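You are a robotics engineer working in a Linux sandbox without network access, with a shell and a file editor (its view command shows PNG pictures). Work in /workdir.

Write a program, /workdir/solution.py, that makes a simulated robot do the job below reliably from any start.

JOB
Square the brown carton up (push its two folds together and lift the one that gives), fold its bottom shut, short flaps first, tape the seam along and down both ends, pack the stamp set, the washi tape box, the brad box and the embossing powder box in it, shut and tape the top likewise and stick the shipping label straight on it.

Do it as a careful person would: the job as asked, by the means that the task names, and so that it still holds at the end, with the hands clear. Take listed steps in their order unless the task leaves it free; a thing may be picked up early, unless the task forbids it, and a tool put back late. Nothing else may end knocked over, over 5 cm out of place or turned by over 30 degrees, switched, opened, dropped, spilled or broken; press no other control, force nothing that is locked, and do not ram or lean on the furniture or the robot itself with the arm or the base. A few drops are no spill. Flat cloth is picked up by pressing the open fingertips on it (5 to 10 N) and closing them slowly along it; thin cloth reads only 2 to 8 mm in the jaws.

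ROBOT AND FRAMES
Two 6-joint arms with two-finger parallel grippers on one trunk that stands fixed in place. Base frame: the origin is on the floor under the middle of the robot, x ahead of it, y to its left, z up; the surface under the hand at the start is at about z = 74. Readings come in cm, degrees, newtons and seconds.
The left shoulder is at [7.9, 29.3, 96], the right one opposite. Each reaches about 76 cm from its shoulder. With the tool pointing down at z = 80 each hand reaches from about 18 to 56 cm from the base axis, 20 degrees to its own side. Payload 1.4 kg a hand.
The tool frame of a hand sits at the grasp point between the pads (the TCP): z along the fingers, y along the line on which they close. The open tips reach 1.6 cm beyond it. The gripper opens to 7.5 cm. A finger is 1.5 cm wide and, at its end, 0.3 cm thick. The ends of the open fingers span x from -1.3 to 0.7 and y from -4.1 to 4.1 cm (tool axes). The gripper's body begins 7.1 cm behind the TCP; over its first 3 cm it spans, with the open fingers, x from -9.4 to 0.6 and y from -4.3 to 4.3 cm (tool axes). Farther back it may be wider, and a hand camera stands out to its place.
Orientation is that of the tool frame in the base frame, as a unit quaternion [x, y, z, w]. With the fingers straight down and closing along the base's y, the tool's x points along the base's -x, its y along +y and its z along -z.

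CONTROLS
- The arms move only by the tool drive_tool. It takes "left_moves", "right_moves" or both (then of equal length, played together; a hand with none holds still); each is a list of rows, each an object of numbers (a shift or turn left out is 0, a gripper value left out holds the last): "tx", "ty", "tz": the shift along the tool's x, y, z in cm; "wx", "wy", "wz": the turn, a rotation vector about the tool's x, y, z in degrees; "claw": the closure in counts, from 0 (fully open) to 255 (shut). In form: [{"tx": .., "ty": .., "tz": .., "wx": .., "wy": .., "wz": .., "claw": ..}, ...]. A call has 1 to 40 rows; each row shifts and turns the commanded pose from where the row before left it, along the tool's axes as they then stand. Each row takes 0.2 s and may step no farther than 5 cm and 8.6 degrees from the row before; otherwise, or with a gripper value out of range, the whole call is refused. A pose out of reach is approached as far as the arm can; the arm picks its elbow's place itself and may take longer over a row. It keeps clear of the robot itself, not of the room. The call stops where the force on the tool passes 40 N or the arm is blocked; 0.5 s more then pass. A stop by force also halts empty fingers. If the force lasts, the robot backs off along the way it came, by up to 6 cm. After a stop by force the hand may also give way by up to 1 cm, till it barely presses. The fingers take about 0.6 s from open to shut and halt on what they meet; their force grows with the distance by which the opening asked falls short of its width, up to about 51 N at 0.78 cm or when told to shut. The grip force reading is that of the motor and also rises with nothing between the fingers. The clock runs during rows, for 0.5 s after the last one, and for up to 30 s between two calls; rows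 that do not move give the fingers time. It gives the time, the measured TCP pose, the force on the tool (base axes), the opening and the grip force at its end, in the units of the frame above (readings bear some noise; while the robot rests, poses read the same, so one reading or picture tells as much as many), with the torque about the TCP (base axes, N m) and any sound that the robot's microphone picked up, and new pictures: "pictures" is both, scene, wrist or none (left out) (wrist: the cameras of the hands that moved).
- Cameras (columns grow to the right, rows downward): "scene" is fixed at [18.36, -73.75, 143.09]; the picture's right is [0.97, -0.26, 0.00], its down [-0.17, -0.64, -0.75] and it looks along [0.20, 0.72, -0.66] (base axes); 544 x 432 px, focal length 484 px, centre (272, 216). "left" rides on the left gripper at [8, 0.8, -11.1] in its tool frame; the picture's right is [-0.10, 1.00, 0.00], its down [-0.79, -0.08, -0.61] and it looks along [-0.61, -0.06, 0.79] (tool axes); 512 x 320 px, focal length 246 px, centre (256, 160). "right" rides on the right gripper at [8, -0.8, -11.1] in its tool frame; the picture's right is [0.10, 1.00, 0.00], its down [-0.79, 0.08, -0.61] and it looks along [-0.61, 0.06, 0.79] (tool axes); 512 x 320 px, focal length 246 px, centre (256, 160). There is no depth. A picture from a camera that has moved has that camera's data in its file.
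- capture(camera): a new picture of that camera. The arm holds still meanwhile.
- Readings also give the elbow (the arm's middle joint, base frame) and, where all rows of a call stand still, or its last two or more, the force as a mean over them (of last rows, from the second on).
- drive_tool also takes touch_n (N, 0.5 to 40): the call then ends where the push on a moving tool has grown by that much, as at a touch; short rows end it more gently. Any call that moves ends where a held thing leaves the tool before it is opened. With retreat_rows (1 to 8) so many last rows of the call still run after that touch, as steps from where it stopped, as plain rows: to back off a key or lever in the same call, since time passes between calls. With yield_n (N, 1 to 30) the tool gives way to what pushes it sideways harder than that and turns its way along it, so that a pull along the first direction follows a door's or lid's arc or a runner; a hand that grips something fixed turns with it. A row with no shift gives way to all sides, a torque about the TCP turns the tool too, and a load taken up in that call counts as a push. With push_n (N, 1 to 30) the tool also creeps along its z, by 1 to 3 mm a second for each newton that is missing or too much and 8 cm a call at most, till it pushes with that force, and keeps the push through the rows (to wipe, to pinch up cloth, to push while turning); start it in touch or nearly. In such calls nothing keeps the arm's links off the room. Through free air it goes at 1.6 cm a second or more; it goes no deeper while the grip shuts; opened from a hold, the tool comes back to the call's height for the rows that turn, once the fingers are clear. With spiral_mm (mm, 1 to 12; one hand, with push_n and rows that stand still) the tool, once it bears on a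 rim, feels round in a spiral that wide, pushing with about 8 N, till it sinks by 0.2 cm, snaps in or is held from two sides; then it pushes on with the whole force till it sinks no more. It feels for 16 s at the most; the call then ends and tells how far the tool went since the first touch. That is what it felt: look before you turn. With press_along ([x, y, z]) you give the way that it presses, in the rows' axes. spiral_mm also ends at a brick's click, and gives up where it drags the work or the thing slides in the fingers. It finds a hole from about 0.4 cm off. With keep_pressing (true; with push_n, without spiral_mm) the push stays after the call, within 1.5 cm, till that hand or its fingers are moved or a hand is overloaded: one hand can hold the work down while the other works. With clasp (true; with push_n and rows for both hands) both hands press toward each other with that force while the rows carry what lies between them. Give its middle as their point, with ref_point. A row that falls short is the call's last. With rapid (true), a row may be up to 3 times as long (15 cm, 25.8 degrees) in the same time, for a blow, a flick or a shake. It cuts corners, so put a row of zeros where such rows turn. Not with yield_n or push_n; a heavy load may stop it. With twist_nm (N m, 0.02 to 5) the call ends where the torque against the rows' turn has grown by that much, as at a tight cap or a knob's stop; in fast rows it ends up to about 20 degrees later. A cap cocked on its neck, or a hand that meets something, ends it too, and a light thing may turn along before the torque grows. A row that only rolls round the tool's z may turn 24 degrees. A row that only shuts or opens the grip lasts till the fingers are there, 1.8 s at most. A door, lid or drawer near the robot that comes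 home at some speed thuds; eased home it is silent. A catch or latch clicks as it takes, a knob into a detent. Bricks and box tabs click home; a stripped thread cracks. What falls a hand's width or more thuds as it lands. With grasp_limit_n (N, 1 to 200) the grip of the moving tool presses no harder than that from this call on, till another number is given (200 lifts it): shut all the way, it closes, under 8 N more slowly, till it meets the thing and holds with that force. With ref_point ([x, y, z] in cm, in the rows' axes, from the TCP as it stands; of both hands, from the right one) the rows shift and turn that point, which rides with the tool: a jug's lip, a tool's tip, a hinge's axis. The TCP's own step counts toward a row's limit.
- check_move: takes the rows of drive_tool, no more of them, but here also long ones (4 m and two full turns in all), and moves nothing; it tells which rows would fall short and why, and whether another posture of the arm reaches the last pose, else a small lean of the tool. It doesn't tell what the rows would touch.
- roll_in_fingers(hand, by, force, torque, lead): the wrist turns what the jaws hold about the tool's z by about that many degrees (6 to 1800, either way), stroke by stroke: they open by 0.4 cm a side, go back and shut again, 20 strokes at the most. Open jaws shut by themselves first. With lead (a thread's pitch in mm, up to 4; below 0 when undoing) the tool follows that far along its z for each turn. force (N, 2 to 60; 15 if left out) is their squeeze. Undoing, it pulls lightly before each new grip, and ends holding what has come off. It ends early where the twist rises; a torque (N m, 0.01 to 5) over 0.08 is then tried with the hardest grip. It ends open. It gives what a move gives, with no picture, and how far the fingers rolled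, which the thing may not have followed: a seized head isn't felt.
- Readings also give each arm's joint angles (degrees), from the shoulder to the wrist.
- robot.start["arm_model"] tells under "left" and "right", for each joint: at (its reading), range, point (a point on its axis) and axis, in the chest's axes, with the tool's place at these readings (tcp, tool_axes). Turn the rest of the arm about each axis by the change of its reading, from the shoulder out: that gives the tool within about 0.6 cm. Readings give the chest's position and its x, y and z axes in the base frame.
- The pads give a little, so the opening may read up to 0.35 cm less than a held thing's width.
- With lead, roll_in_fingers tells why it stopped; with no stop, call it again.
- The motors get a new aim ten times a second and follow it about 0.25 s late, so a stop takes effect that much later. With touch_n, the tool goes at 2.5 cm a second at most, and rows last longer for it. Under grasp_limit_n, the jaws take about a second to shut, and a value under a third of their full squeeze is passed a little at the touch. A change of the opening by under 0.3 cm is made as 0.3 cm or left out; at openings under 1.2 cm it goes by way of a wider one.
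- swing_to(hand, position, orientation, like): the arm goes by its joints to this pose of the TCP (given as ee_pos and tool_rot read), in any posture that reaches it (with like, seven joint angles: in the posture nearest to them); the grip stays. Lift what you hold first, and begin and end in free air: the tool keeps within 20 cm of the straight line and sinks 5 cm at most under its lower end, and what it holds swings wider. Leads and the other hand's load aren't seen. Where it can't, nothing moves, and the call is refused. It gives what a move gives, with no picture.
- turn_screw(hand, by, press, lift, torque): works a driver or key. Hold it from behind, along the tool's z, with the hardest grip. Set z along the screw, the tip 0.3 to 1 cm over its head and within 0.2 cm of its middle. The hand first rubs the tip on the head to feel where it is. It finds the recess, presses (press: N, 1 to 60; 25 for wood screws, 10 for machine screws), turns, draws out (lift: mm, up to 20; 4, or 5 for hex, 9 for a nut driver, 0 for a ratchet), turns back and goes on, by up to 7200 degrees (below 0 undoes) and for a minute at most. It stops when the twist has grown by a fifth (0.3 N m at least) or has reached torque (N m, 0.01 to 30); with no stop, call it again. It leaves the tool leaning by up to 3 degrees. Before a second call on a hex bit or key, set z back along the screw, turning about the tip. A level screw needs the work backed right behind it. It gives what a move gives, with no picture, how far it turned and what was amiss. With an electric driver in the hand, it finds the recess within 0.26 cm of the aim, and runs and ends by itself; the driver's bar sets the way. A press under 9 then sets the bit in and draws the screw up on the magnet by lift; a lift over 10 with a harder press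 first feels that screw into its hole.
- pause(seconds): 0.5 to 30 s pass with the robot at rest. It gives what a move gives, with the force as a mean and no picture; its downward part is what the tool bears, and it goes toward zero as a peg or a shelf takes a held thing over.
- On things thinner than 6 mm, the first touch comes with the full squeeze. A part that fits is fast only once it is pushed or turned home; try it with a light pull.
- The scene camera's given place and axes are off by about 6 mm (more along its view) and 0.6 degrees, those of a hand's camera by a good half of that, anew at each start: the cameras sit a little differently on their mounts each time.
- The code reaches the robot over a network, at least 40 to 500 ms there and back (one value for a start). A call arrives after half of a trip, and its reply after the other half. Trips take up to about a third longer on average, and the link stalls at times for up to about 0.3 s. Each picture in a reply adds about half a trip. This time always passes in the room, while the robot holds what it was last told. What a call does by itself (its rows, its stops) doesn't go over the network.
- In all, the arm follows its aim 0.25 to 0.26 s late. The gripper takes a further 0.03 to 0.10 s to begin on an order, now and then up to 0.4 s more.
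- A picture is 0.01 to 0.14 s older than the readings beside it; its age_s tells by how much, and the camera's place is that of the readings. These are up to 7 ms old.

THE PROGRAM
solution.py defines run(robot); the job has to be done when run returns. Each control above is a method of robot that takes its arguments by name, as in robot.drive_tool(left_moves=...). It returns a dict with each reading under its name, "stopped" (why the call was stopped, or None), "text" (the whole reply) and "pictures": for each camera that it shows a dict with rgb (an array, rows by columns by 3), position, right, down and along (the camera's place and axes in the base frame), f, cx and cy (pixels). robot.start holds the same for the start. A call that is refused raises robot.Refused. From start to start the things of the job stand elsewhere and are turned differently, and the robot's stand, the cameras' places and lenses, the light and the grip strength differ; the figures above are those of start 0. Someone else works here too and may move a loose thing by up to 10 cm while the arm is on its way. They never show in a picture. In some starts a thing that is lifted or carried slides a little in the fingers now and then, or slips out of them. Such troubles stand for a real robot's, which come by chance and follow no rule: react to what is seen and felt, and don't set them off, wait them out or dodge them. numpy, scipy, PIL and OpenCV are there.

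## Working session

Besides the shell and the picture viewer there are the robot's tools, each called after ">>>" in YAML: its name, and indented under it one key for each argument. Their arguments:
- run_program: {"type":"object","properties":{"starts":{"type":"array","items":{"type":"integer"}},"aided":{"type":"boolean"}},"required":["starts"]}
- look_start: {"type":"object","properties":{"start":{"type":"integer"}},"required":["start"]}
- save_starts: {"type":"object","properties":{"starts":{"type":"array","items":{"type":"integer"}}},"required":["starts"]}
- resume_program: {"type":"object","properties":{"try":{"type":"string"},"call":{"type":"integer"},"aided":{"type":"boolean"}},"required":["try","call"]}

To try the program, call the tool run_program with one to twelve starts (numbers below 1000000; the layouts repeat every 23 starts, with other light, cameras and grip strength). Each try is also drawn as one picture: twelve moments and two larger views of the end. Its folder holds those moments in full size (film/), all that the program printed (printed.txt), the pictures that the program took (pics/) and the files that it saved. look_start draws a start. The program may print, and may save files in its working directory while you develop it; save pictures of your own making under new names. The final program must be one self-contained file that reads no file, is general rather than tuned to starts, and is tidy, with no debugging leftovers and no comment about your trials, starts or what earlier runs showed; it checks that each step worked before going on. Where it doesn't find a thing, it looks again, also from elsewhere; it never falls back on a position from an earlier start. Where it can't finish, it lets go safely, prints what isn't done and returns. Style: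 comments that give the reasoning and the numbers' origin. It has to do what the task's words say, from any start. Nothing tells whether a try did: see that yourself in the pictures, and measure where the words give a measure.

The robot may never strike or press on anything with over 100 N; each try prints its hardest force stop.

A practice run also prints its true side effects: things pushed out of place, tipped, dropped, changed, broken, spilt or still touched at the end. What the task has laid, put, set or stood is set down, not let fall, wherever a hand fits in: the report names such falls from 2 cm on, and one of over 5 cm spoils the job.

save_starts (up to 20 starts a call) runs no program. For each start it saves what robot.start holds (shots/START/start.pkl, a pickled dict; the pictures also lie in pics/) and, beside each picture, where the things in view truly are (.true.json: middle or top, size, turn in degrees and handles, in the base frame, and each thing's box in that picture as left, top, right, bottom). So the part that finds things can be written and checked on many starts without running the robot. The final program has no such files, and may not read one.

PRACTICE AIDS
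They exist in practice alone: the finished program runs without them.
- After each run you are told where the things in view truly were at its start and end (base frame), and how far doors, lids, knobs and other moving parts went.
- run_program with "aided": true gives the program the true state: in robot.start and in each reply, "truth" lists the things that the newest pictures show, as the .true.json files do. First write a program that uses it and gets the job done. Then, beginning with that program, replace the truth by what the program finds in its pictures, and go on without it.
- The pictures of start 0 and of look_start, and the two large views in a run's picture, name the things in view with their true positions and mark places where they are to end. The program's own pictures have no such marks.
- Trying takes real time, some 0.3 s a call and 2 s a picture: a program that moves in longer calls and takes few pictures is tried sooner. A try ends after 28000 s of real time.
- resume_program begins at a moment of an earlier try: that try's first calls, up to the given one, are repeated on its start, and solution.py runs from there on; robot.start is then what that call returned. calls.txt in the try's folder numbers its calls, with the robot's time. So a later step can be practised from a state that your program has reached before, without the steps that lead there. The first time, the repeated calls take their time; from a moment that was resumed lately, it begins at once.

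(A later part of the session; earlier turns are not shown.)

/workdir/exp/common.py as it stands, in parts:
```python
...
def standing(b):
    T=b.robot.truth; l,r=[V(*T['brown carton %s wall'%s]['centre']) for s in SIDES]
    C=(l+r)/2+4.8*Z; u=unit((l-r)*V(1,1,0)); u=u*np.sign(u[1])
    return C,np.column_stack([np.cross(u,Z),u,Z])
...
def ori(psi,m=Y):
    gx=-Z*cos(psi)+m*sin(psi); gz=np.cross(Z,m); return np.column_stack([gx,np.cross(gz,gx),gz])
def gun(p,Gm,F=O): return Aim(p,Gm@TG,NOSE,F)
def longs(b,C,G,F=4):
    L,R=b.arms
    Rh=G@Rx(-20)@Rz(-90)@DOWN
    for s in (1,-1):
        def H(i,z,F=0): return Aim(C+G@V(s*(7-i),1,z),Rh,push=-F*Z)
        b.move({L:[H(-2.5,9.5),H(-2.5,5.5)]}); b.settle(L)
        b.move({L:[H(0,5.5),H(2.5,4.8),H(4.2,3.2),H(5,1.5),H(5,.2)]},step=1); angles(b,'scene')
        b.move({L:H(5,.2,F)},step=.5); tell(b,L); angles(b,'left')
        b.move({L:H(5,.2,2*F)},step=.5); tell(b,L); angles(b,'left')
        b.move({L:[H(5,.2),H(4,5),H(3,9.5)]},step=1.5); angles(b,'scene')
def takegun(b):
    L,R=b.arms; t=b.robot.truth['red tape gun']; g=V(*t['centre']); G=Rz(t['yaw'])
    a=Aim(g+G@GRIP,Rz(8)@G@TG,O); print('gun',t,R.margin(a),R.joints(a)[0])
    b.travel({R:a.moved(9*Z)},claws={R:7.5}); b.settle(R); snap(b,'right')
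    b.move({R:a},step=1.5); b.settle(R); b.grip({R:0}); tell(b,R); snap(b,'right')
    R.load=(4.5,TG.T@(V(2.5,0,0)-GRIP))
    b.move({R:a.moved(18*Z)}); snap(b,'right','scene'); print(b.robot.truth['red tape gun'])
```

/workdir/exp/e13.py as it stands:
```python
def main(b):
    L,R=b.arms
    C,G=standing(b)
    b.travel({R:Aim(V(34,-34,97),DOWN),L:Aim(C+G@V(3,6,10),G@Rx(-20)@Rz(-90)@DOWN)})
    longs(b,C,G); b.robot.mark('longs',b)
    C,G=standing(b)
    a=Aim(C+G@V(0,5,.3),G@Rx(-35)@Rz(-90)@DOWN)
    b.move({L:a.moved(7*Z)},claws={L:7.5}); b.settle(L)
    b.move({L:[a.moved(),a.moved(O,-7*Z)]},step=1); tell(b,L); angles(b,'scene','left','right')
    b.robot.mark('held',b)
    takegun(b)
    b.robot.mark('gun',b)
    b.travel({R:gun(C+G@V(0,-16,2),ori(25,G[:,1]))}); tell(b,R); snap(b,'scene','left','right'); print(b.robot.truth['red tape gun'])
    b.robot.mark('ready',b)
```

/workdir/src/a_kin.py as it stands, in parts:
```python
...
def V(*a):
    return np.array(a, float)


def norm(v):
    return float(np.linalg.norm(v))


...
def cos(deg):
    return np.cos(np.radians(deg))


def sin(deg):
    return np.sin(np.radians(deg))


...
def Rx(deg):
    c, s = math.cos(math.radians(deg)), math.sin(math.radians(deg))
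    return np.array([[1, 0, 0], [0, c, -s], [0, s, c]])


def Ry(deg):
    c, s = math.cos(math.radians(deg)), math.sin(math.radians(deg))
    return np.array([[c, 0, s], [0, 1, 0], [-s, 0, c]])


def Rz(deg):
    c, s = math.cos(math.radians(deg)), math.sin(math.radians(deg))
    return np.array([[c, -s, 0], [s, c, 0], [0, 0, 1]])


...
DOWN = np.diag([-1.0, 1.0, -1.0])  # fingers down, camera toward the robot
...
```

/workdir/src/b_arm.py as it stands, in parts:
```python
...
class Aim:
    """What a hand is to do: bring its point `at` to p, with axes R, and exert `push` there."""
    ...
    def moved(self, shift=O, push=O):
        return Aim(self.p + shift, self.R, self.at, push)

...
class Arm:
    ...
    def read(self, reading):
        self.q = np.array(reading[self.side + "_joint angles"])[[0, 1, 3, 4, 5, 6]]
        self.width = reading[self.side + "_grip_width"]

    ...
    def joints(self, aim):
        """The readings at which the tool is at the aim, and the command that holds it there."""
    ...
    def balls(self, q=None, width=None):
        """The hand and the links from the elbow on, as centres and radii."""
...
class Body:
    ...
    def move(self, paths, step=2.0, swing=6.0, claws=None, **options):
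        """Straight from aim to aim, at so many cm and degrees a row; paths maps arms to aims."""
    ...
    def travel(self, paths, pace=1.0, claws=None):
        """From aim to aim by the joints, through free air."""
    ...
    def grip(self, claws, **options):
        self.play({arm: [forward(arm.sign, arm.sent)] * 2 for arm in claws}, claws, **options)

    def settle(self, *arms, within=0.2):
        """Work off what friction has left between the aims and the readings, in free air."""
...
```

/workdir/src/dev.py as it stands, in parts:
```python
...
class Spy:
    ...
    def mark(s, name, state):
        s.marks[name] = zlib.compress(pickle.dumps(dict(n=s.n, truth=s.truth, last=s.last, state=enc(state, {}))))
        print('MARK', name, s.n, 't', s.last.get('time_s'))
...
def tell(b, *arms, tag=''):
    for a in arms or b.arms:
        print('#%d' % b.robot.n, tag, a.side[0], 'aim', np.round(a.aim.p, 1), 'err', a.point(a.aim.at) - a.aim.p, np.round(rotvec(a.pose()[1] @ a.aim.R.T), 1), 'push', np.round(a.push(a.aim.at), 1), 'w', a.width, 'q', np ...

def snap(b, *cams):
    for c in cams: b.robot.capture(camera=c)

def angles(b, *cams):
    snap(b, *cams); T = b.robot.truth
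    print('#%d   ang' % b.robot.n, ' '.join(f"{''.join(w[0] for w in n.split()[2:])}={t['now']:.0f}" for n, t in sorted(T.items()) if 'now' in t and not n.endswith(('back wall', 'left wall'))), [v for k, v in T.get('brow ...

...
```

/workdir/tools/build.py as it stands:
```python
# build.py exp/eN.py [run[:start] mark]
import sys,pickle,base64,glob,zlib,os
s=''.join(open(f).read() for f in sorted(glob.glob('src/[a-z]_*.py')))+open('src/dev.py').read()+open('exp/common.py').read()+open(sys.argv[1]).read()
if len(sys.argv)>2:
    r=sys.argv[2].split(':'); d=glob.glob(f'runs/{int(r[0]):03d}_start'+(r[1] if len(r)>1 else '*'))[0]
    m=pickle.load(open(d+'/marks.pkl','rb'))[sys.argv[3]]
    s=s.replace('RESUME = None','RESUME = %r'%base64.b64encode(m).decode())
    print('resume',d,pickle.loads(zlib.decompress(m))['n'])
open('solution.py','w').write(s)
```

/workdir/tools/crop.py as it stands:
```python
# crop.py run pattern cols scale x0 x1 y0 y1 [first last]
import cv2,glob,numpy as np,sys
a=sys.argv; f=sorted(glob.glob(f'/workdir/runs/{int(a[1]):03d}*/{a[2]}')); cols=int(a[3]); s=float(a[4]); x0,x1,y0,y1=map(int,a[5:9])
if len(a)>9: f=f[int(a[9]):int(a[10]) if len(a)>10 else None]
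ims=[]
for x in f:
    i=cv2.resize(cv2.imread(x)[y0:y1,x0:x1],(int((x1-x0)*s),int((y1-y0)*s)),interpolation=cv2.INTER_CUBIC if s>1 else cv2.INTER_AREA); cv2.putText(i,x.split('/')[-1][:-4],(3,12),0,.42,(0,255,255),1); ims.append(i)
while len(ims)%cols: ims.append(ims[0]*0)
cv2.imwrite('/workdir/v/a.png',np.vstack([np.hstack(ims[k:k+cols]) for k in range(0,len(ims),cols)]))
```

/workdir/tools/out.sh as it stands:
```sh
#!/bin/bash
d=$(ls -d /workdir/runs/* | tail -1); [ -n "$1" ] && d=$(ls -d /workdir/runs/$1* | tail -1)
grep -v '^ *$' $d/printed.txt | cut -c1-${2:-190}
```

```bash
cd /workdir && sed -i 's/Rh=G@Rx(-20)@Rz(-90)@DOWN/Rh=G@Ry(-15)@Rx(-35)@Rz(-90)@DOWN/; s/a=Aim(g+G@GRIP,Rz(8)@G@TG,O)/a=Aim(g+G@GRIP,Rz(22)@G@TG,O)/' exp/common.py && sed -i 's/L:Aim(C+G@V(3,6,10),G@Rx(-20)@Rz(-90)@DOWN)/L:Aim(C+G@V(3,6,10),G@Ry(-15)@Rx(-35)@Rz(-90)@DOWN)/; s/V(34,-34,97)/V(34,-34,96)/' exp/e13.py && python tools/build.py exp/e13.py 37 shorts && python tools/dry.py 13 | grep '!!\|MARK' | cut -c1-200
```

```text
resume runs/037_start13 79
MARK longs 101 t 167.2
MARK held 106 t 167.2
MARK gun 120 t 167.2
MARK ready 124 t 167.2
```

>>> resume_program:
  try: "037_start13"
  call: 79
  aided: true

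```text
start 13: the program ran to its end; ended at 229 s after 42 calls; force stops 0; side effects: order box left bottom is still touched; tape gun is still touched; picture: runs/039_start13/film.png
truly, at the start (base frame, cm): brown carton middle [36.8, -6.3, 74.2], turned -91.0 degrees; stamp set middle [31.6, 10.8, 75.5], turned -42.0 degrees; brown carton inside top [32.6, -6.2, 81.3], turned -91.0 degrees; washi tape box middle [28.4, 20.3, 75.9], turned 1.0 degrees; brad box middle [46.5, 8.0, 75.2], turned 86.0 degrees; embossing powder box middle [46.3, 18.0, 75.7], turned 12.0 degrees; shipping label middle [56.2, 17.2, 81.5], turned -87.0 degrees; brown carton left bottom flap middle [28.9, -3.1, 74.8], turned to 0.0 degrees (shut 90.0, open 0.0); brown carton front bottom flap middle [28.4, -6.1, 74.2], turned to 0.0 degrees (shut 90.0, open 0.0); brown carton back bottom flap middle [28.1, -20.1, 75.1], turned to 0.0 degrees (shut 90.0, open 0.0); brown carton left wall middle [36.9, -3.3, 74.8], turned to 2.0 degrees (shut 90.0, open 0.0); brown carton right bottom flap middle [28.4, -23.1, 74.4], turned to -0.0 degrees (shut 90.0, open 0.0); brown carton back wall middle [36.5, -20.3, 75.1], turned to 178.0 degrees (shut 90.0, open 0.0); brown carton right wall middle [36.4, -23.3, 74.4], turned to 2.0 degrees (shut 90.0, open 0.0); brown carton left top flap middle [44.9, -3.5, 74.8], turned to 0.0 degrees (shut 90.0, open 0.0); brown carton front top flap middle [45.2, -6.5, 74.2], turned to 0.0 degrees (shut 90.0, open 0.0)
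truly, at the end (base frame, cm): brown carton middle [21.6, -11.6, 86.9], turned -77.0 degrees; brown carton inside top [28.4, -9.4, 91.2], turned -77.0 degrees; embossing powder box middle [46.3, 18.0, 75.7], turned 12.0 degrees; shipping label middle [56.2, 17.2, 81.5], turned -87.0 degrees; brown carton left bottom flap middle [26.9, -3.0, 88.3], turned to 125.0 degrees (shut 90.0, open 0.0); brown carton left wall middle [26.5, -0.5, 85.5], turned to 87.2 degrees (shut 90.0, open 0.0); red tape gun middle [36.3, -37.1, 104.7], turned 105.0 degrees; brown carton front bottom flap middle [21.1, -10.4, 95.2], turned to -1.3 degrees (shut 90.0, open 0.0); brown carton back wall middle [35.7, -9.0, 87.2], turned to 92.8 degrees (shut 90.0, open 0.0); brown carton back bottom flap middle [35.4, -7.8, 95.5], turned to -0.7 degrees (shut 90.0, open 0.0); brown carton right bottom flap middle [30.1, -16.1, 91.9], turned to 98.7 degrees (shut 90.0, open 0.0); brown carton front top flap middle [22.1, -12.8, 78.6], turned to 1.1 degrees (shut 90.0, open 0.0); brown carton back top flap middle [36.2, -10.2, 78.9], turned to -0.2 degrees (shut 90.0, open 0.0); brown carton right wall middle [30.9, -20.1, 88.6], turned to 87.2 degrees (shut 90.0, open 0.0); brown carton right top flap middle [31.3, -21.3, 80.7], turned to -0.0 degrees (shut 90.0, open 0.0); label feeder middle [58.8, 17.3, 77.7], turned -87.0 degrees
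truly, parts that move: brown carton left bottom flap turns from 90 (shut) to 0 (open) degrees: 0 at the start, 0 to 125 on the way, 125 at the end; brown carton front bottom flap turns from 90 (shut) to 0 (open) degrees: 0 at the start, -1.4 to 0 on the way, -1.3 at the end; brown carton back bottom flap turns from 90 (shut) to 0 (open) degrees: 0 at the start, -1.4 to 3.1 on the way, -0.7 at the end; brown carton left wall turns from 90 (shut) to 0 (open) degrees: 2 at the start, 2 to 88.8 on the way, 87.2 at the end; brown carton right bottom flap turns from 90 (shut) to 0 (open) degrees: -0 at the start, -0 to 98.7 on the way, 98.7 at the end; brown carton back wall turns from 90 (shut) to 0 (open) degrees: 178 at the start, 91.2 to 178 on the way, 92.8 at the end; brown carton right wall turns from 90 (shut) to 0 (open) degrees: 2 at the start, 2 to 88.8 on the way, 87.2 at the end; brown carton left top flap turns from 90 (shut) to 0 (open) degrees: 0 at the start, 0 to 1.3 on the way, 1.3 at the end
ang bbf=-1 btf=-0 fbf=-1 ftf=1 lbf=124 ltf=1 rbf=99 rtf=-0 rw=87 [[21.6, -11.8, 86.8], -77.0, 89]
MARK held 106 t 205.8
gun {'name': 'red tape gun', 'centre': [42.4, -41.9, 76.9], 'size': [30.7, 12.5, 5.8], 'yaw': 10.0, 'tilt': 0, 'foot_top_z': [74.0, 79.8], 'handles': [[33.5, -45.2, 76.9]]} 8.277742738828593 [-36.79  32.66 124.04  21.86  73.26 109.72]
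#113  r aim [ 37.  -44.6  76.5] err [ 0.17 -0.22 -0.09] [-0.5 -0.4 -0.4] push [-1.1  0.3  1.1] w 2.18 q [-37  33 124  21  74 110]
{'name': 'red tape gun', 'centre': [41.1, -39.6, 95.1], 'size': [30.7, 12.5, 5.8], 'yaw': 33.0, 'tilt': 0, 'foot_top_z': [92.2, 98.1], 'handles': [[34.1, -46.1, 95.1]]}
MARK gun 117 t 221.7
#118  r aim [ 32.9 -27.8  92.7] err [0.17 0.19 0.38] [-0.3 -0.6  0.3] push [-1.4 -1.4  1.3] w 2.18 q [-36 -18 118  28  37  -4]
{'name': 'red tape gun', 'centre': [36.3, -37.1, 104.7], 'size': [30.7, 12.5, 5.8], 'yaw': 105.0, 'tilt': 89, 'foot_top_z': [88.1, 121.3], 'handles': [[36.9, -39.2, 113.9]]}
MARK ready 121 t 227.8
```

```bash
cd /workdir && tools/out.sh 039 | head -20; python tools/crop.py 39 'pics/*scene.png' 4 1 150 450 60 380
```

```text
#84   ang bbf=2 btf=-0 fbf=-1 ftf=1 lbf=100 ltf=1 rbf=99 rtf=-0 rw=87 [[21.8, -13.3, 85.9], -79.0, 90]
#85  l aim [37.9 -9.9 90.9] err [ 0.55 -0.24  1.6 ] [-1.7 -1.6  0.5] push [ 0.9 -2.1 -7.9] w 0.0 q [ 51  22  93  22  78 -39]
#86   ang bbf=2 btf=-0 fbf=-1 ftf=1 lbf=100 ltf=1 rbf=99 rtf=-0 rw=87 [[21.8, -13.3, 85.9], -79.0, 90]
#87  l aim [37.9 -9.9 90.9] err [ 0.38 -0.21  1.46] [-1.8 -1.2  0.6] push [  1.   -2.  -11.8] w 0.0 q [ 51  22  93  21  77 -39]
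#88   ang bbf=3 btf=-0 fbf=-1 ftf=1 lbf=100 ltf=1 rbf=99 rtf=-0 rw=87 [[21.8, -13.3, 85.9], -79.0, 90]
#90   ang bbf=1 btf=-0 fbf=-1 ftf=1 lbf=100 ltf=1 rbf=99 rtf=-0 rw=87 [[21.7, -13.4, 85.9], -78.0, 90]
#94   ang bbf=-1 btf=-0 fbf=-1 ftf=1 lbf=100 ltf=1 rbf=99 rtf=-0 rw=87 [[21.9, -13.3, 86.1], -78.0, 91]
#95  l aim [33.9 -9.7 90.9] err [-0.52  0.69 -0.99] [ 1.7  1.6 -0.1] push [ 0.2  0.1 -2.5] w 0.0 q [ 56  19 101  20  79 -36]
#96   ang bbf=-1 btf=-0 fbf=-1 ftf=1 lbf=100 ltf=1 rbf=99 rtf=-0 rw=87 [[21.9, -13.4, 86.0], -77.0, 91]
#97  l aim [33.9 -9.7 90.9] err [-0.53  0.86 -1.21] [ 2.1  1.6 -0.1] push [-0.2  0.3 -6. ] w 0.0 q [ 56  19 102  20  80 -36]
#98   ang bbf=-1 btf=-0 fbf=-1 ftf=1 lbf=100 ltf=1 rbf=99 rtf=-0 rw=87 [[22.0, -13.4, 86.1], -77.0, 91]
#100   ang bbf=-1 btf=-0 fbf=-1 ftf=1 lbf=100 ltf=1 rbf=99 rtf=-0 rw=87 [[22.3, -13.4, 85.9], -77.0, 90]
MARK longs 100 t 199.8
#103  l aim [28.2 -7.3 91. ] err [-0.93  2.15 -2.56] [5.3 2.7 0.6] push [-0.4  0.8 -0.9] w 7.5 q [ 58  13 110  25  79 -14]
#106   ang bbf=-1 btf=-0 fbf=-1 ftf=1 lbf=124 ltf=1 rbf=99 rtf=-0 rw=87 [[21.6, -11.8, 86.8], -77.0, 89]
MARK held 106 t 205.8
gun {'name': 'red tape gun', 'centre': [42.4, -41.9, 76.9], 'size': [30.7, 12.5, 5.8], 'yaw': 10.0, 'tilt': 0, 'foot_top_z': [74.0, 79.8], 'handles': [[33.5, -45.2, 76.9]]} 8.277742738828593
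#113  r aim [ 37.  -44.6  76.5] err [ 0.17 -0.22 -0.09] [-0.5 -0.4 -0.4] push [-1.1  0.3  1.1] w 2.18 q [-37  33 124  21  74 110]
{'name': 'red tape gun', 'centre': [41.1, -39.6, 95.1], 'size': [30.7, 12.5, 5.8], 'yaw': 33.0, 'tilt': 0, 'foot_top_z': [92.2, 98.1], 'handles': [[34.1, -46.1, 95.1]]}
MARK gun 117 t 221.7
```

View /workdir/v/a.png

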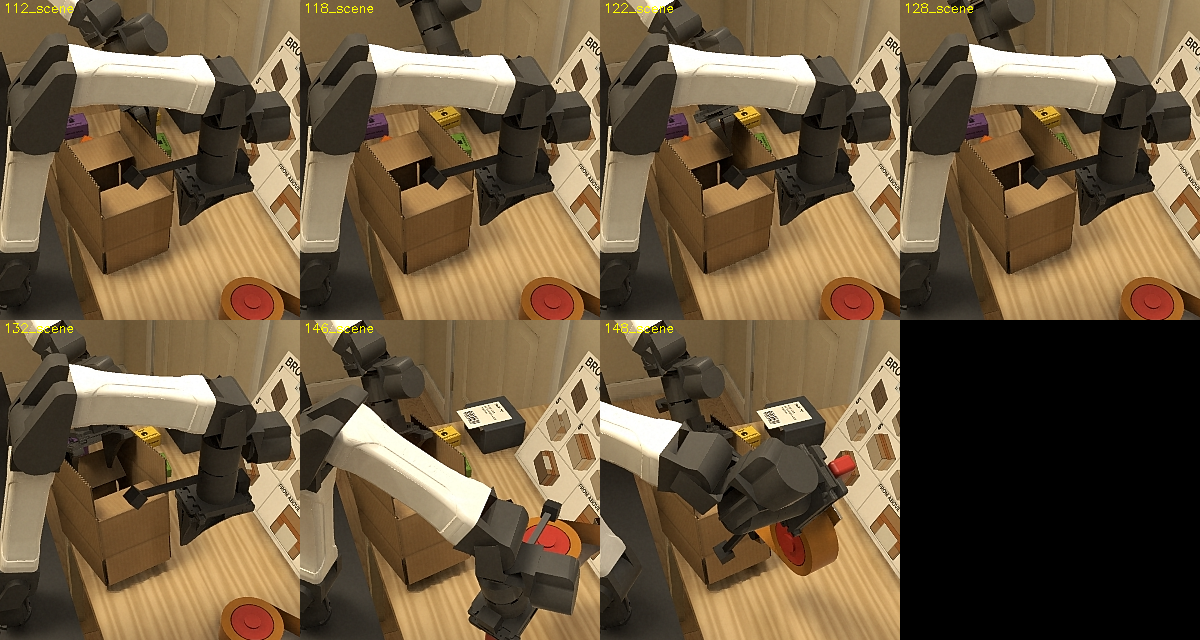

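```bash
cd /workdir && python - <<'E'
s=open('exp/common.py').read()
i,j=s.index('def longs('),s.index('def takegun')
s=s[:i]+'''def apart(b,aims,w=(0,0)):
    (c,r),(d,s)=[a.balls(a.joints(aims[a])[0],k) for a,k in zip(b.arms,w)]
    return (np.linalg.norm(c[:,None]-d[None],axis=2)-r[:,None]-s[None]).min()
def longs(b,C,G,F=4):
    L,R=b.arms
    def H(i,z,y=1.2,F=0): return {a:Aim(C+G@V(a.sign*(7-i),a.sign*y,z),G@Ry(-5 if a is L else -20)@Rx(-a.sign*55)@Rz(-a.sign*90)@DOWN,push=-F*Z) for a in b.arms}
    def path(*ps): return {a:[H(*p)[a] for p in ps] for a in b.arms}
    print('apart',[round(apart(b,H(*p)),1) for p in ((-2.5,5.5),(2.5,4.8),(4.2,.3))])
    b.travel(H(-3,10,10)); b.move(path((-3,9,4),(-2.5,5.5))); b.settle(L,R); angles(b,'scene')
    b.move(path((0,5.5),(2.5,4.8),(3.8,3.2),(4.2,1.5),(4.2,.3)),step=1); angles(b,'scene')
    b.move(H(4.2,.3,1.2,F),step=.5); tell(b); angles(b,'left')
    b.move(H(4.2,.3,1.2,2*F),step=.5); tell(b); angles(b,'right')
    b.move(path((4.2,.3),(4,5,2),(4,9,9)),step=1.5); angles(b,'scene')
'''+s[j:]
open('exp/common.py','w').write(s)
E
cat > exp/e13.py <<'E'
def main(b):
    L,R=b.arms
    C,G=standing(b)
    longs(b,C,G); b.robot.mark('longs',b)
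    b.travel({R:Aim(V(34,-34,96),DOWN)})
    C,G=standing(b)
    a=Aim(C+G@V(0,5,.3),G@Rx(-35)@Rz(-90)@DOWN)
    b.move({L:a.moved(7*Z)},claws={L:7.5}); b.settle(L)
    b.move({L:[a.moved(),a.moved(O,-7*Z)]},step=1); tell(b,L); angles(b,'scene','left')
    b.robot.mark('held',b)
    takegun(b)
    b.robot.mark('gun',b)
    b.travel({R:gun(C+G@V(0,-16,2),ori(25,G[:,1]))}); tell(b,R); snap(b,'scene','left','right'); print(b.robot.truth['red tape gun'])
    b.robot.mark('ready',b)
E
python tools/build.py exp/e13.py 37 shorts && python tools/dry.py 13 | grep '!!\|MARK\|apart' | cut -c1-200
```

```text
resume runs/037_start13 79
apart [np.float64(16.0), np.float64(7.8), np.float64(5.2)]
MARK longs 93 t 167.2
MARK held 101 t 167.2
MARK gun 115 t 167.2
MARK ready 119 t 167.2
```

>>> resume_program:
  try: "037_start13"
  call: 79
  aided: true

```text
start 13: the program ran to its end; ended at 215 s after 29 calls; force stops 0; side effects: order box back is still touched; tape gun is still touched; picture: runs/040_start13/film.png
truly, at the start (base frame, cm): brown carton middle [36.8, -6.3, 74.2], turned -91.0 degrees; stamp set middle [31.6, 10.8, 75.5], turned -42.0 degrees; brown carton inside top [32.6, -6.2, 81.3], turned -91.0 degrees; washi tape box middle [28.4, 20.3, 75.9], turned 1.0 degrees; brad box middle [46.5, 8.0, 75.2], turned 86.0 degrees; embossing powder box middle [46.3, 18.0, 75.7], turned 12.0 degrees; shipping label middle [56.2, 17.2, 81.5], turned -87.0 degrees; brown carton left bottom flap middle [28.9, -3.1, 74.8], turned to 0.0 degrees (shut 90.0, open 0.0); brown carton front bottom flap middle [28.4, -6.1, 74.2], turned to 0.0 degrees (shut 90.0, open 0.0); brown carton back bottom flap middle [28.1, -20.1, 75.1], turned to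 0.0 degrees (shut 90.0, open 0.0); brown carton left wall middle [36.9, -3.3, 74.8], turned to 2.0 degrees (shut 90.0, open 0.0); brown carton right bottom flap middle [28.4, -23.1, 74.4], turned to -0.0 degrees (shut 90.0, open 0.0); brown carton back wall middle [36.5, -20.3, 75.1], turned to 178.0 degrees (shut 90.0, open 0.0); brown carton right wall middle [36.4, -23.3, 74.4], turned to 2.0 degrees (shut 90.0, open 0.0); brown carton left top flap middle [44.9, -3.5, 74.8], turned to 0.0 degrees (shut 90.0, open 0.0); brown carton front top flap middle [45.2, -6.5, 74.2], turned to 0.0 degrees (shut 90.0, open 0.0)
truly, at the end (base frame, cm): brown carton middle [32.3, -11.8, 85.9], turned -80.0 degrees; stamp set middle [31.6, 10.8, 75.5], turned -42.0 degrees; brown carton inside top [39.4, -10.6, 90.1], turned -80.0 degrees; shipping label middle [56.2, 17.2, 81.5], turned -87.0 degrees; brown carton left bottom flap middle [38.1, -4.4, 89.7], turned to 99.7 degrees (shut 90.0, open 0.0); brown carton back bottom flap middle [44.2, -10.4, 93.3], turned to 43.1 degrees (shut 90.0, open 0.0); red tape gun middle [44.4, -36.6, 104.3], turned 96.0 degrees; brown carton left wall middle [37.7, -0.9, 85.9], turned to 87.2 degrees (shut 90.0, open 0.0); brown carton back wall middle [46.6, -10.0, 85.9], turned to 92.8 degrees (shut 90.0, open 0.0); brown carton front bottom flap middle [32.4, -11.8, 94.3], turned to 1.3 degrees (shut 90.0, open 0.0); brown carton right bottom flap middle [40.7, -17.4, 89.8], turned to 98.6 degrees (shut 90.0, open 0.0); brown carton right wall middle [41.2, -20.9, 85.9], turned to 87.2 degrees (shut 90.0, open 0.0); brown carton front top flap middle [32.4, -11.8, 77.5], turned to 1.8 degrees (shut 90.0, open 0.0); brown carton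 right top flap middle [41.2, -20.9, 77.9], turned to -0.0 degrees (shut 90.0, open 0.0); label feeder middle [58.8, 17.3, 77.7], turned -87.0 degrees; carton leaflet middle [70.8, -12.6, 87.3], turned -89.0 degrees
truly, parts that move: brown carton left bottom flap turns from 90 (shut) to 0 (open) degrees: 0 at the start, 0 to 105.5 on the way, 99.7 at the end; brown carton front bottom flap turns from 90 (shut) to 0 (open) degrees: 0 at the start, -1.4 to 6.9 on the way, 1.3 at the end; brown carton back bottom flap turns from 90 (shut) to 0 (open) degrees: 0 at the start, -1.4 to 60.3 on the way, 43.1 at the end; brown carton left wall turns from 90 (shut) to 0 (open) degrees: 2 at the start, 2 to 91.7 on the way, 87.2 at the end; brown carton right bottom flap turns from 90 (shut) to 0 (open) degrees: -0 at the start, -0 to 98.8 on the way, 98.6 at the end; brown carton back wall turns from 90 (shut) to 0 (open) degrees: 178 at the start, 88.3 to 178 on the way, 92.8 at the end; brown carton right wall turns from 90 (shut) to 0 (open) degrees: 2 at the start, 2 to 91.7 on the way, 87.2 at the end; brown carton left top flap turns from 90 (shut) to 0 (open) degrees: 0 at the start, 0 to 1.3 on the way, 1.3 at the end
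   ang bbf=43 btf=-2 fbf=1 ftf=2 lbf=100 ltf=1 rbf=99 rtf=-0 rw=87 [[32.3, -11.8, 85.9], -80.0, 90]
MARK held 95 t 194.8
gun {'name': 'red tape gun', 'centre': [42.4, -41.9, 76.9], 'size': [30.7, 12.5, 5.8], 'yaw': 10.0, 'tilt': 0, 'foot_top_z': [74.0, 79.8], 'handles': [[33.5, -45.2, 76.9]]} 8.277742738828593 [-36.79  32.66 124.04  21.86  73.26 109.72]
#100  r aim [ 37.  -44.6  76.5] err [ 0.12 -0.13  0.06] [-0.2 -0.5 -0.2] push [-0.3  0.3 -0.4] w 2.18 q [-37  33 124  21  73 110]
{'name': 'red tape gun', 'centre': [41.0, -39.7, 94.8], 'size': [30.7, 12.5, 5.8], 'yaw': 33.0, 'tilt': 0, 'foot_top_z': [91.8, 97.8], 'handles': [[34.0, -46.2, 94.9]]}
MARK gun 104 t 208.5
#105  r aim [ 42.5 -26.8  92.7] err [0.08 0.23 0.22] [ 0.  -0.4  0.2] push [-0.9 -0.7  0.7] w 2.18 q [-24  -9 114  13  55  10]
{'name': 'red tape gun', 'centre': [44.4, -36.6, 104.3], 'size': [30.7, 12.5, 5.8], 'yaw': 96.0, 'tilt': 89, 'foot_top_z': [87.7, 120.9], 'handles': [[44.7, -38.9, 113.6]]}
MARK ready 108 t 214.2
```

```bash
cd /workdir && tools/out.sh | head -14; python tools/crop.py 40 'pics/*scene.png' 4 1 150 450 60 380
```

```text
apart [np.float64(16.0), np.float64(7.8), np.float64(5.2)]
#82   ang bbf=-1 btf=0 fbf=-1 ftf=1 lbf=100 ltf=1 rbf=99 rtf=-0 rw=89 [[28.6, -10.4, 85.9], -92.0, 90]
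#84   ang bbf=39 btf=10 fbf=6 ftf=-7 lbf=100 ltf=1 rbf=99 rtf=-0 rw=87 [[32.3, -10.9, 85.9], -84.0, 90]
#85  l aim [38.7 -9.7 91. ] err [ 3.7  -0.14  2.81] [-3.1 -9.   3.5] push [-4.6 -0.2 -6. ] w 0.0 q [ 40  21 104  -2  57 -36]
#85  r aim [ 33.  -11.9  91. ] err [-1.2   1.3   1.47] [3.  0.5 3.5] push [ 3.8 -0.4 -6.9] w 0.0 q [ 15  -8 138  18  39 -70]
#86   ang bbf=60 btf=11 fbf=6 ftf=-8 lbf=100 ltf=1 rbf=99 rtf=-0 rw=87 [[32.5, -10.8, 85.8], -84.0, 90]
#87  l aim [38.7 -9.7 91. ] err [-0.14  1.29 -2.24] [3.9 1.3 1.9] push [-1.6  1.3 -3.4] w 0.0 q [ 42  23 106   5  56 -35]
#87  r aim [ 33.  -11.9  91. ] err [-0.13  0.85  0.94] [ 0.9 -1.8  2.2] push [-0.3 -3.5 -6.2] w 0.0 q [ 15  -7 138  16  42 -71]
#88   ang bbf=58 btf=8 fbf=7 ftf=-10 lbf=106 ltf=1 rbf=99 rtf=-0 rw=92 [[33.8, -11.0, 85.8], -88.0, 90]
#90   ang bbf=43 btf=2 fbf=1 ftf=-1 lbf=100 ltf=1 rbf=99 rtf=-0 rw=90 [[34.2, -11.4, 85.9], -86.0, 90]
MARK longs 90 t 185.5
#93  l aim [41.  -5.9 91. ] err [ 0.66  0.5  -0.36] [ 1.4 -1.7  0.6] push [-1.4 -0.  -5.1] w 7.5 q [ 41  30  82  36  68 -38]
#95   ang bbf=43 btf=-2 fbf=1 ftf=2 lbf=100 ltf=1 rbf=99 rtf=-0 rw=87 [[32.3, -11.8, 85.9], -80.0, 90]
MARK held 95 t 194.8
```

View /workdir/v/a.png

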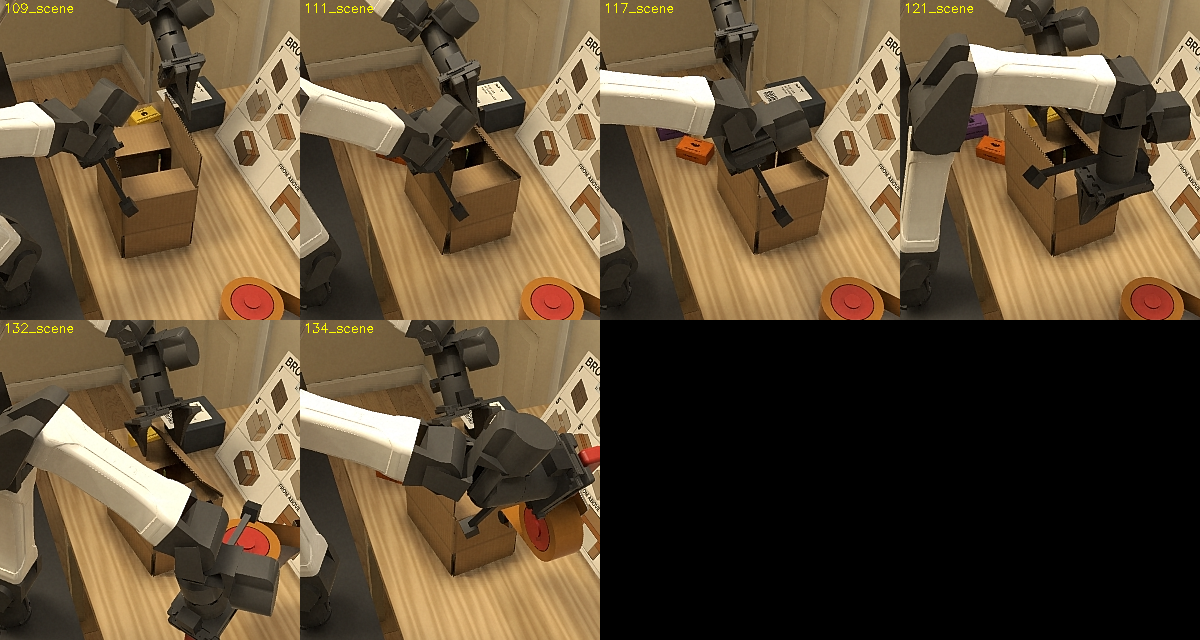

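```bash
cd /workdir && python - <<'E'
s=open('exp/common.py').read()
i,j=s.index('def longs('),s.index('def takegun')
s=s[:i]+'''def longs(b,C,G,F=6):
    L,R=b.arms
    def H(a,i,z,y=0,F=0,tilt=50): return Aim(C+G@V(a.sign*(7-i),a.sign*y,z),G@Ry(-5 if a is L else -20)@Rx(-a.sign*tilt)@Rz(-a.sign*90)@DOWN,push=-F*Z)
    b.travel({a:H(a,-3,10,10) for a in b.arms})
    b.move({L:[H(L,-3,9,4),H(L,-2.5,2.5)],R:[H(R,-3,9,4),H(R,-2.5,5.8)]}); b.settle(L,R)
    b.move({L:H(L,-.5,2.5),R:H(R,-.7,5.8)},step=1); angles(b,'scene')
    b.move({R:H(R,2,5.3)},step=.8); tell(b); angles(b,'scene')
    b.move({R:[H(R,3.6,4),H(R,4.6,2.2),H(R,4.8,.4)]},step=.8); tell(b); angles(b,'scene')
    b.move({R:H(R,4.8,.4,0,F)},step=.5); tell(b,R); angles(b,'left')
    def S(i,z,F=0): return Aim(C+G@V(7-i-3.75,5,z),G@Rx(-35)@Rz(-90)@DOWN,push=-F*Z)
    b.move({L:[H(L,-2,2.5),H(L,-2,8.5,5)]}); b.move({L:S(-2,8.5)},claws={L:7.5}); b.move({L:S(-2,5.8)}); b.settle(L)
    b.move({L:[S(0,5.8),S(2,5.3),S(3.2,4)]},step=.8); tell(b); angles(b,'scene')
    b.move({L:[S(3.5,2),S(3.3,.4),S(3.3,.4,F+2)]},step=.8); tell(b); angles(b,'scene')
    b.move({R:[H(R,4.8,.4),H(R,3,6,5)]}); angles(b,'scene','right')
'''+s[j:]
open('exp/common.py','w').write(s)
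E
cat > exp/e13.py <<'E'
def main(b):
    L,R=b.arms
    C,G=standing(b)
    longs(b,C,G)
    b.travel({R:Aim(V(34,-34,96),DOWN)})
    b.robot.mark('held',b)
    C,G=standing(b)
    takegun(b)
    b.robot.mark('gun',b)
    b.travel({R:gun(C+G@V(0,-16,2),ori(25,G[:,1]))}); tell(b,R); snap(b,'scene','left','right'); print(b.robot.truth['red tape gun'])
    b.robot.mark('ready',b)
E
python tools/build.py exp/e13.py 37 shorts && python tools/dry.py 13 | grep '!!\|MARK\|apart\|Error' | cut -c1-200
```

```text
resume runs/037_start13 79
MARK held 103 t 167.2
MARK gun 117 t 167.2
MARK ready 121 t 167.2
```

>>> resume_program:
  try: "037_start13"
  call: 79
  aided: true

```text
start 13: the program ran to its end; ended at 227 s after 40 calls; force stops 0; side effects: order box left bottom is still touched; tape gun is still touched; order box front bottom is still touched; picture: runs/041_start13/film.png
truly, at the start (base frame, cm): brown carton middle [36.8, -6.3, 74.2], turned -91.0 degrees; stamp set middle [31.6, 10.8, 75.5], turned -42.0 degrees; brown carton inside top [32.6, -6.2, 81.3], turned -91.0 degrees; washi tape box middle [28.4, 20.3, 75.9], turned 1.0 degrees; brad box middle [46.5, 8.0, 75.2], turned 86.0 degrees; embossing powder box middle [46.3, 18.0, 75.7], turned 12.0 degrees; shipping label middle [56.2, 17.2, 81.5], turned -87.0 degrees; brown carton left bottom flap middle [28.9, -3.1, 74.8], turned to 0.0 degrees (shut 90.0, open 0.0); brown carton front bottom flap middle [28.4, -6.1, 74.2], turned to 0.0 degrees (shut 90.0, open 0.0); brown carton back bottom flap middle [28.1, -20.1, 75.1], turned to 0.0 degrees (shut 90.0, open 0.0); brown carton left wall middle [36.9, -3.3, 74.8], turned to 2.0 degrees (shut 90.0, open 0.0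); brown carton right bottom flap middle [28.4, -23.1, 74.4], turned to -0.0 degrees (shut 90.0, open 0.0); brown carton back wall middle [36.5, -20.3, 75.1], turned to 178.0 degrees (shut 90.0, open 0.0); brown carton right wall middle [36.4, -23.3, 74.4], turned to 2.0 degrees (shut 90.0, open 0.0); brown carton left top flap middle [44.9, -3.5, 74.8], turned to 0.0 degrees (shut 90.0, open 0.0); brown carton front top flap middle [45.2, -6.5, 74.2], turned to 0.0 degrees (shut 90.0, open 0.0)
truly, at the end (base frame, cm): brown carton middle [35.0, -9.3, 85.8], turned -48.0 degrees; brown carton inside top [39.9, -4.9, 90.9], turned -48.0 degrees; washi tape box middle [28.4, 20.3, 75.9], turned 1.0 degrees; brown carton left bottom flap middle [35.3, 0.4, 89.1], turned to 126.1 degrees (shut 90.0, open 0.0); brown carton left wall middle [33.7, 2.8, 86.8], turned to 87.6 degrees (shut 90.0, open 0.0); red tape gun middle [59.2, -23.0, 105.4], turned 137.0 degrees; brown carton front bottom flap middle [34.1, -10.1, 94.1], turned to -2.0 degrees (shut 90.0, open 0.0); brown carton back wall middle [46.0, -0.2, 87.7], turned to 92.4 degrees (shut 90.0, open 0.0); brown carton back bottom flap middle [44.7, -1.3, 95.9], turned to 8.5 degrees (shut 90.0, open 0.0); brown carton right bottom flap middle [44.6, -10.0, 90.7], turned to 98.4 degrees (shut 90.0, open 0.0); brown carton left top flap middle [34.5, 3.5, 78.8], turned to 1.2 degrees (shut 90.0, open 0.0); brown carton front top flap middle [35.8, -8.5, 77.5], turned to 0.3 degrees (shut 90.0, open 0.0); brown carton right wall middle [47.3, -12.3, 86.8], turned to 87.6 degrees (shut 90.0, open 0.0); brown carton back top flap middle [46.8, 0.5, 79.4], turned to 0.9 degrees (shut 90.0, open 0.0); brown carton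 right top flap middle [48.1, -11.6, 78.8], turned to -0.0 degrees (shut 90.0, open 0.0); carton leaflet middle [70.8, -12.6, 87.3], turned -89.0 degrees
truly, parts that move: brown carton left bottom flap turns from 90 (shut) to 0 (open) degrees: 0 at the start, 0 to 126.1 on the way, 126.1 at the end; brown carton front bottom flap turns from 90 (shut) to 0 (open) degrees: 0 at the start, -2.1 to 7.4 on the way, -2 at the end; brown carton back bottom flap turns from 90 (shut) to 0 (open) degrees: 0 at the start, -1.4 to 23.4 on the way, 8.5 at the end; brown carton left wall turns from 90 (shut) to 0 (open) degrees: 2 at the start, 2 to 92.6 on the way, 87.6 at the end; brown carton right bottom flap turns from 90 (shut) to 0 (open) degrees: -0 at the start, -0 to 98.7 on the way, 98.4 at the end; brown carton back wall turns from 90 (shut) to 0 (open) degrees: 178 at the start, 87.4 to 178 on the way, 92.4 at the end; brown carton right wall turns from 90 (shut) to 0 (open) degrees: 2 at the start, 2 to 92.6 on the way, 87.6 at the end; brown carton left top flap turns from 90 (shut) to 0 (open) degrees: 0 at the start, 0 to 1.3 on the way, 1.2 at the end
102   ang bbf=8 btf=1 fbf=-2 ftf=0 lbf=122 ltf=1 rbf=98 rtf=-0 rw=88 [[35.3, -9.2, 85.8], -47.0, 82]
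MARK held 103 t 203.9
gun {'name': 'red tape gun', 'centre': [42.4, -41.9, 76.9], 'size': [30.7, 12.5, 5.8], 'yaw': 10.0, 'tilt': 0, 'foot_top_z': [74.0, 79.8], 'handles': [[33.5, -45.2, 76.9]]} 8.277742738828593 [-36.79  32.66 124.04  21.86  73.26 109.72]
#111  r aim [ 37.  -44.6  76.5] err [ 0.36 -0.34  0.16] [-0.3 -0.2 -0.2] push [ 0.3  0.1 -0.2] w 2.18 q [-37  33 123  22  73 110]
{'name': 'red tape gun', 'centre': [41.0, -39.7, 94.9], 'size': [30.7, 12.5, 5.8], 'yaw': 33.0, 'tilt': 1, 'foot_top_z': [91.8, 98.0], 'handles': [[34.1, -46.2, 94.8]]}
MARK gun 115 t 219.2
#116  r aim [ 51.6 -16.2  93.6] err [-0.21  0.17  0.6 ] [-0.  -0.2 -0.1] push [ 0.1 -0.1 -0. ] w 2.18 q [-7 40 47 42 36 -3]
{'name': 'red tape gun', 'centre': [59.2, -23.0, 105.4], 'size': [30.7, 12.5, 5.8], 'yaw': 137.0, 'tilt': 88, 'foot_top_z': [88.8, 122.0], 'handles': [[61.1, -24.5, 114.6]]}
MARK ready 119 t 225.7
```

```bash
cd /workdir && tools/out.sh | head -18; python tools/crop.py 41 'pics/*scene.png' 4 1 150 450 60 380
```

```text
#85   ang bbf=6 btf=-0 fbf=4 ftf=1 lbf=100 ltf=1 rbf=99 rtf=-0 rw=87 [[28.1, -10.4, 85.9], -89.0, 90]
#86  l aim [ 43.3 -11.1  93.2] err [1.51 0.38 0.38] [-0.3 -2.7  1.3] push [-1.9 -0.7 -0.7] w 0.0 q [ 40  32  81  21  56 -40]
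#86  r aim [ 30.9 -10.6  96. ] err [-1.98  0.53 -0.75] [0.9 4.7 1.8] push [ 2.8 -1.8  0.8] w 0.0 q [ 22 -16 133  33  49 -63]
#87   ang bbf=10 btf=-0 fbf=7 ftf=-1 lbf=100 ltf=1 rbf=99 rtf=-0 rw=87 [[29.2, -11.0, 85.9], -86.0, 90]
#88  l aim [ 43.3 -11.1  93.2] err [2.6  0.8  0.59] [-0.1 -4.5  2.7] push [-3.4 -1.4 -0.8] w 0.0 q [ 39  32  81  20  58 -40]
#88  r aim [ 33.7 -10.7  91.1] err [-1.89  0.7   0.66] [1.6 3.4 2.1] push [ 5.6  2.4 -4.1] w 0.0 q [ 20  -7 135  22  47 -66]
#89   ang bbf=23 btf=0 fbf=-0 ftf=-12 lbf=100 ltf=1 rbf=99 rtf=-0 rw=87 [[32.9, -12.0, 85.8], -77.0, 90]
#90  r aim [ 33.7 -10.7  91.1] err [-1.75  0.6   0.44] [1.3 2.8 2.3] push [ 4.4  1.8 -9.2] w 0.0 q [ 19  -7 135  21  47 -66]
#91   ang bbf=23 btf=1 fbf=-0 ftf=-14 lbf=100 ltf=1 rbf=99 rtf=-0 rw=87 [[33.1, -12.0, 85.7], -77.0, 89]
#96  l aim [36.1 -5.8 94.7] err [1.62 0.05 1.31] [-1.7 -3.5  1. ] push [-1.6 -1.9 -3.8] w 7.48 q [ 44  21  84  42  66 -40]
#96  r aim [ 33.7 -10.7  91.1] err [-0.5   0.34  0.24] [0.1 0.2 1.1] push [ 0.5 -1.1 -5. ] w 0.0 q [ 19  -6 136  18  50 -67]
#97   ang bbf=9 btf=1 fbf=1 ftf=-11 lbf=100 ltf=1 rbf=99 rtf=-0 rw=93 [[34.2, -12.1, 85.8], -83.0, 90]
#98  l aim [36.  -5.8 91.1] err [ 2.63 -0.16  1.71] [-2.3 -5.2  2.1] push [ -2.   -2.4 -12.1] w 7.43 q [ 44  22  90  32  67 -40]
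#98  r aim [ 33.7 -10.7  91.1] err [-0.5   0.28  0.21] [-0.   0.1  1. ] push [ 0.4 -1.1 -4.8] w 0.0 q [ 19  -6 136  18  50 -67]
#99   ang bbf=9 btf=1 fbf=-0 ftf=-11 lbf=100 ltf=1 rbf=99 rtf=-0 rw=92 [[34.3, -12.1, 85.8], -82.0, 90]
#102   ang bbf=8 btf=1 fbf=-2 ftf=0 lbf=122 ltf=1 rbf=98 rtf=-0 rw=88 [[35.3, -9.2, 85.8], -47.0, 82]
MARK held 103 t 203.9
gun {'name': 'red tape gun', 'centre': [42.4, -41.9, 76.9], 'size': [30.7, 12.5, 5.8], 'yaw': 10.0, 'tilt': 0, 'foot_top_z': [74.0, 79.8], 'handles': [[33.5, -45.2, 76.9]]} 8.277742738828593
```

View /workdir/v/a.png

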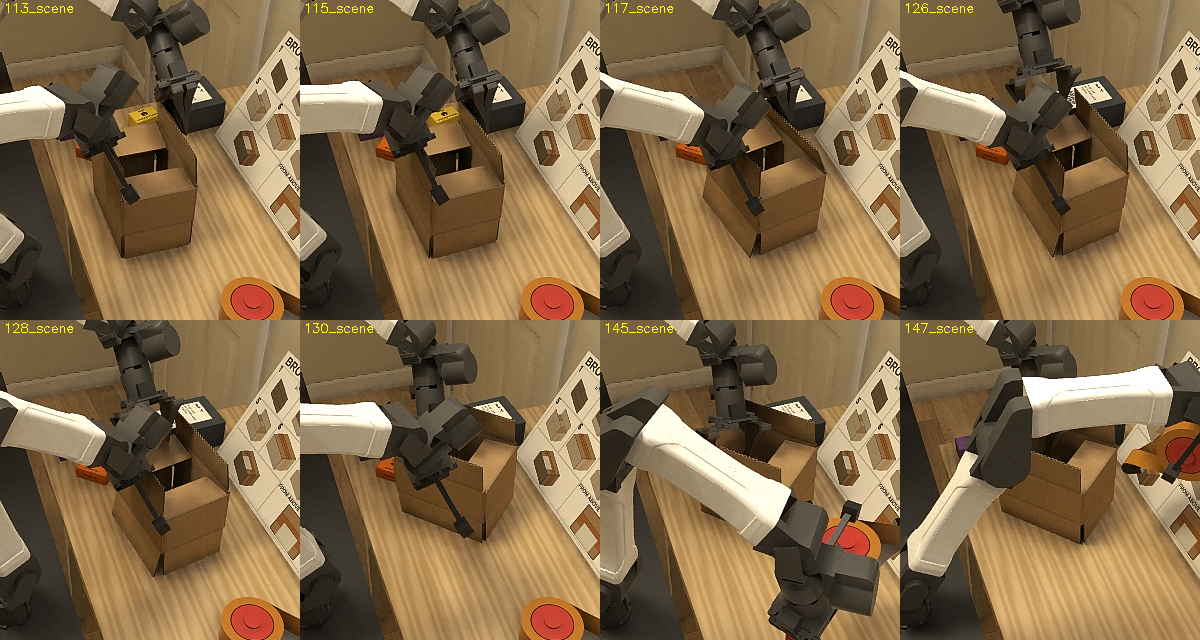

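```bash
cd /workdir && python - <<'E'
s=open('exp/common.py').read()
i,j=s.index('def longs('),s.index('def takegun')
s=s[:i]+'''def longs(b,C,G,F=9):
    L,R=b.arms
    def H(a,th,l,T=0,gap=0,y=0,x=0):
        n=G@V(a.sign*cos(th),0,sin(th)); u=G@V(-a.sign*sin(th),0,cos(th))
        return Aim(C+G@V(a.sign*7+x,a.sign*y,0)+l*u+(.35+.3*cos(th)+gap)*n,G@Ry(-8 if a is L else -20)@Rx(-a.sign*45)@Rz(-a.sign*90)@DOWN,push=-T*n)
    b.travel({a:H(a,0,10,0,2.5,10) for a in b.arms})
    b.move({L:[H(L,0,9,0,2.5,4),H(L,0,5.8,0,2)],R:[H(R,0,9,0,2.5,4),H(R,0,3,0,2)]}); b.settle(L,R)
    b.move({L:H(L,0,5.8),R:H(R,0,3)},step=1); angles(b,'scene')
    for th in (12,30,50,70):
        b.move({L:H(L,th,5.8 if th<40 else 5.3,3.5),R:H(R,4,3,3*cos(th))},step=.7); tell(b); angles(b,'left' if th!=30 else 'scene')
    b.move({L:[H(L,88,4.6,5),H(L,90,4.6,F)],R:[H(R,0,3,0),H(R,0,3,0,1.5)]},step=.7); tell(b,L); angles(b,'scene')
    b.move({R:H(R,0,5.8,0,1.5,3)}); b.settle(R)
    b.move({R:H(R,0,5.8,0,0,3)},step=1)
    for th in (12,30,50,70):
        b.move({R:H(R,th,5.8 if th<40 else 5.3,3.5,0,3)},step=.7); tell(b,R); angles(b,'left' if th!=30 else 'scene')
    b.move({R:[H(R,88,5,5,0,3),H(R,90,5,F,0,3)]},step=.7); tell(b); angles(b,'scene')
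    def S(z,F=0): return Aim(C+G@V(0,6,.35+z),G@Rx(-40)@Rz(-90)@DOWN,push=-F*Z)
    b.move({L:[H(L,90,4.6,3),H(L,70,4.6,2),S(5)]},step=1); b.grip({L:4})
    b.move({L:[S(3,2),S(0,7),S(0,F+4)]},step=.8); tell(b); angles(b,'scene')
    b.move({R:[H(R,90,5,0,0,3),H(R,90,5,0,6,9)]}); angles(b,'scene','right')
'''+s[j:]
open('exp/common.py','w').write(s)
E
python tools/build.py exp/e13.py 37 shorts && python tools/dry.py 13 | grep '!!\|MARK\|apart\|Error' | cut -c1-200
```

```text
resume runs/037_start13 79
MARK held 119 t 167.2
MARK gun 133 t 167.2
MARK ready 137 t 167.2
```

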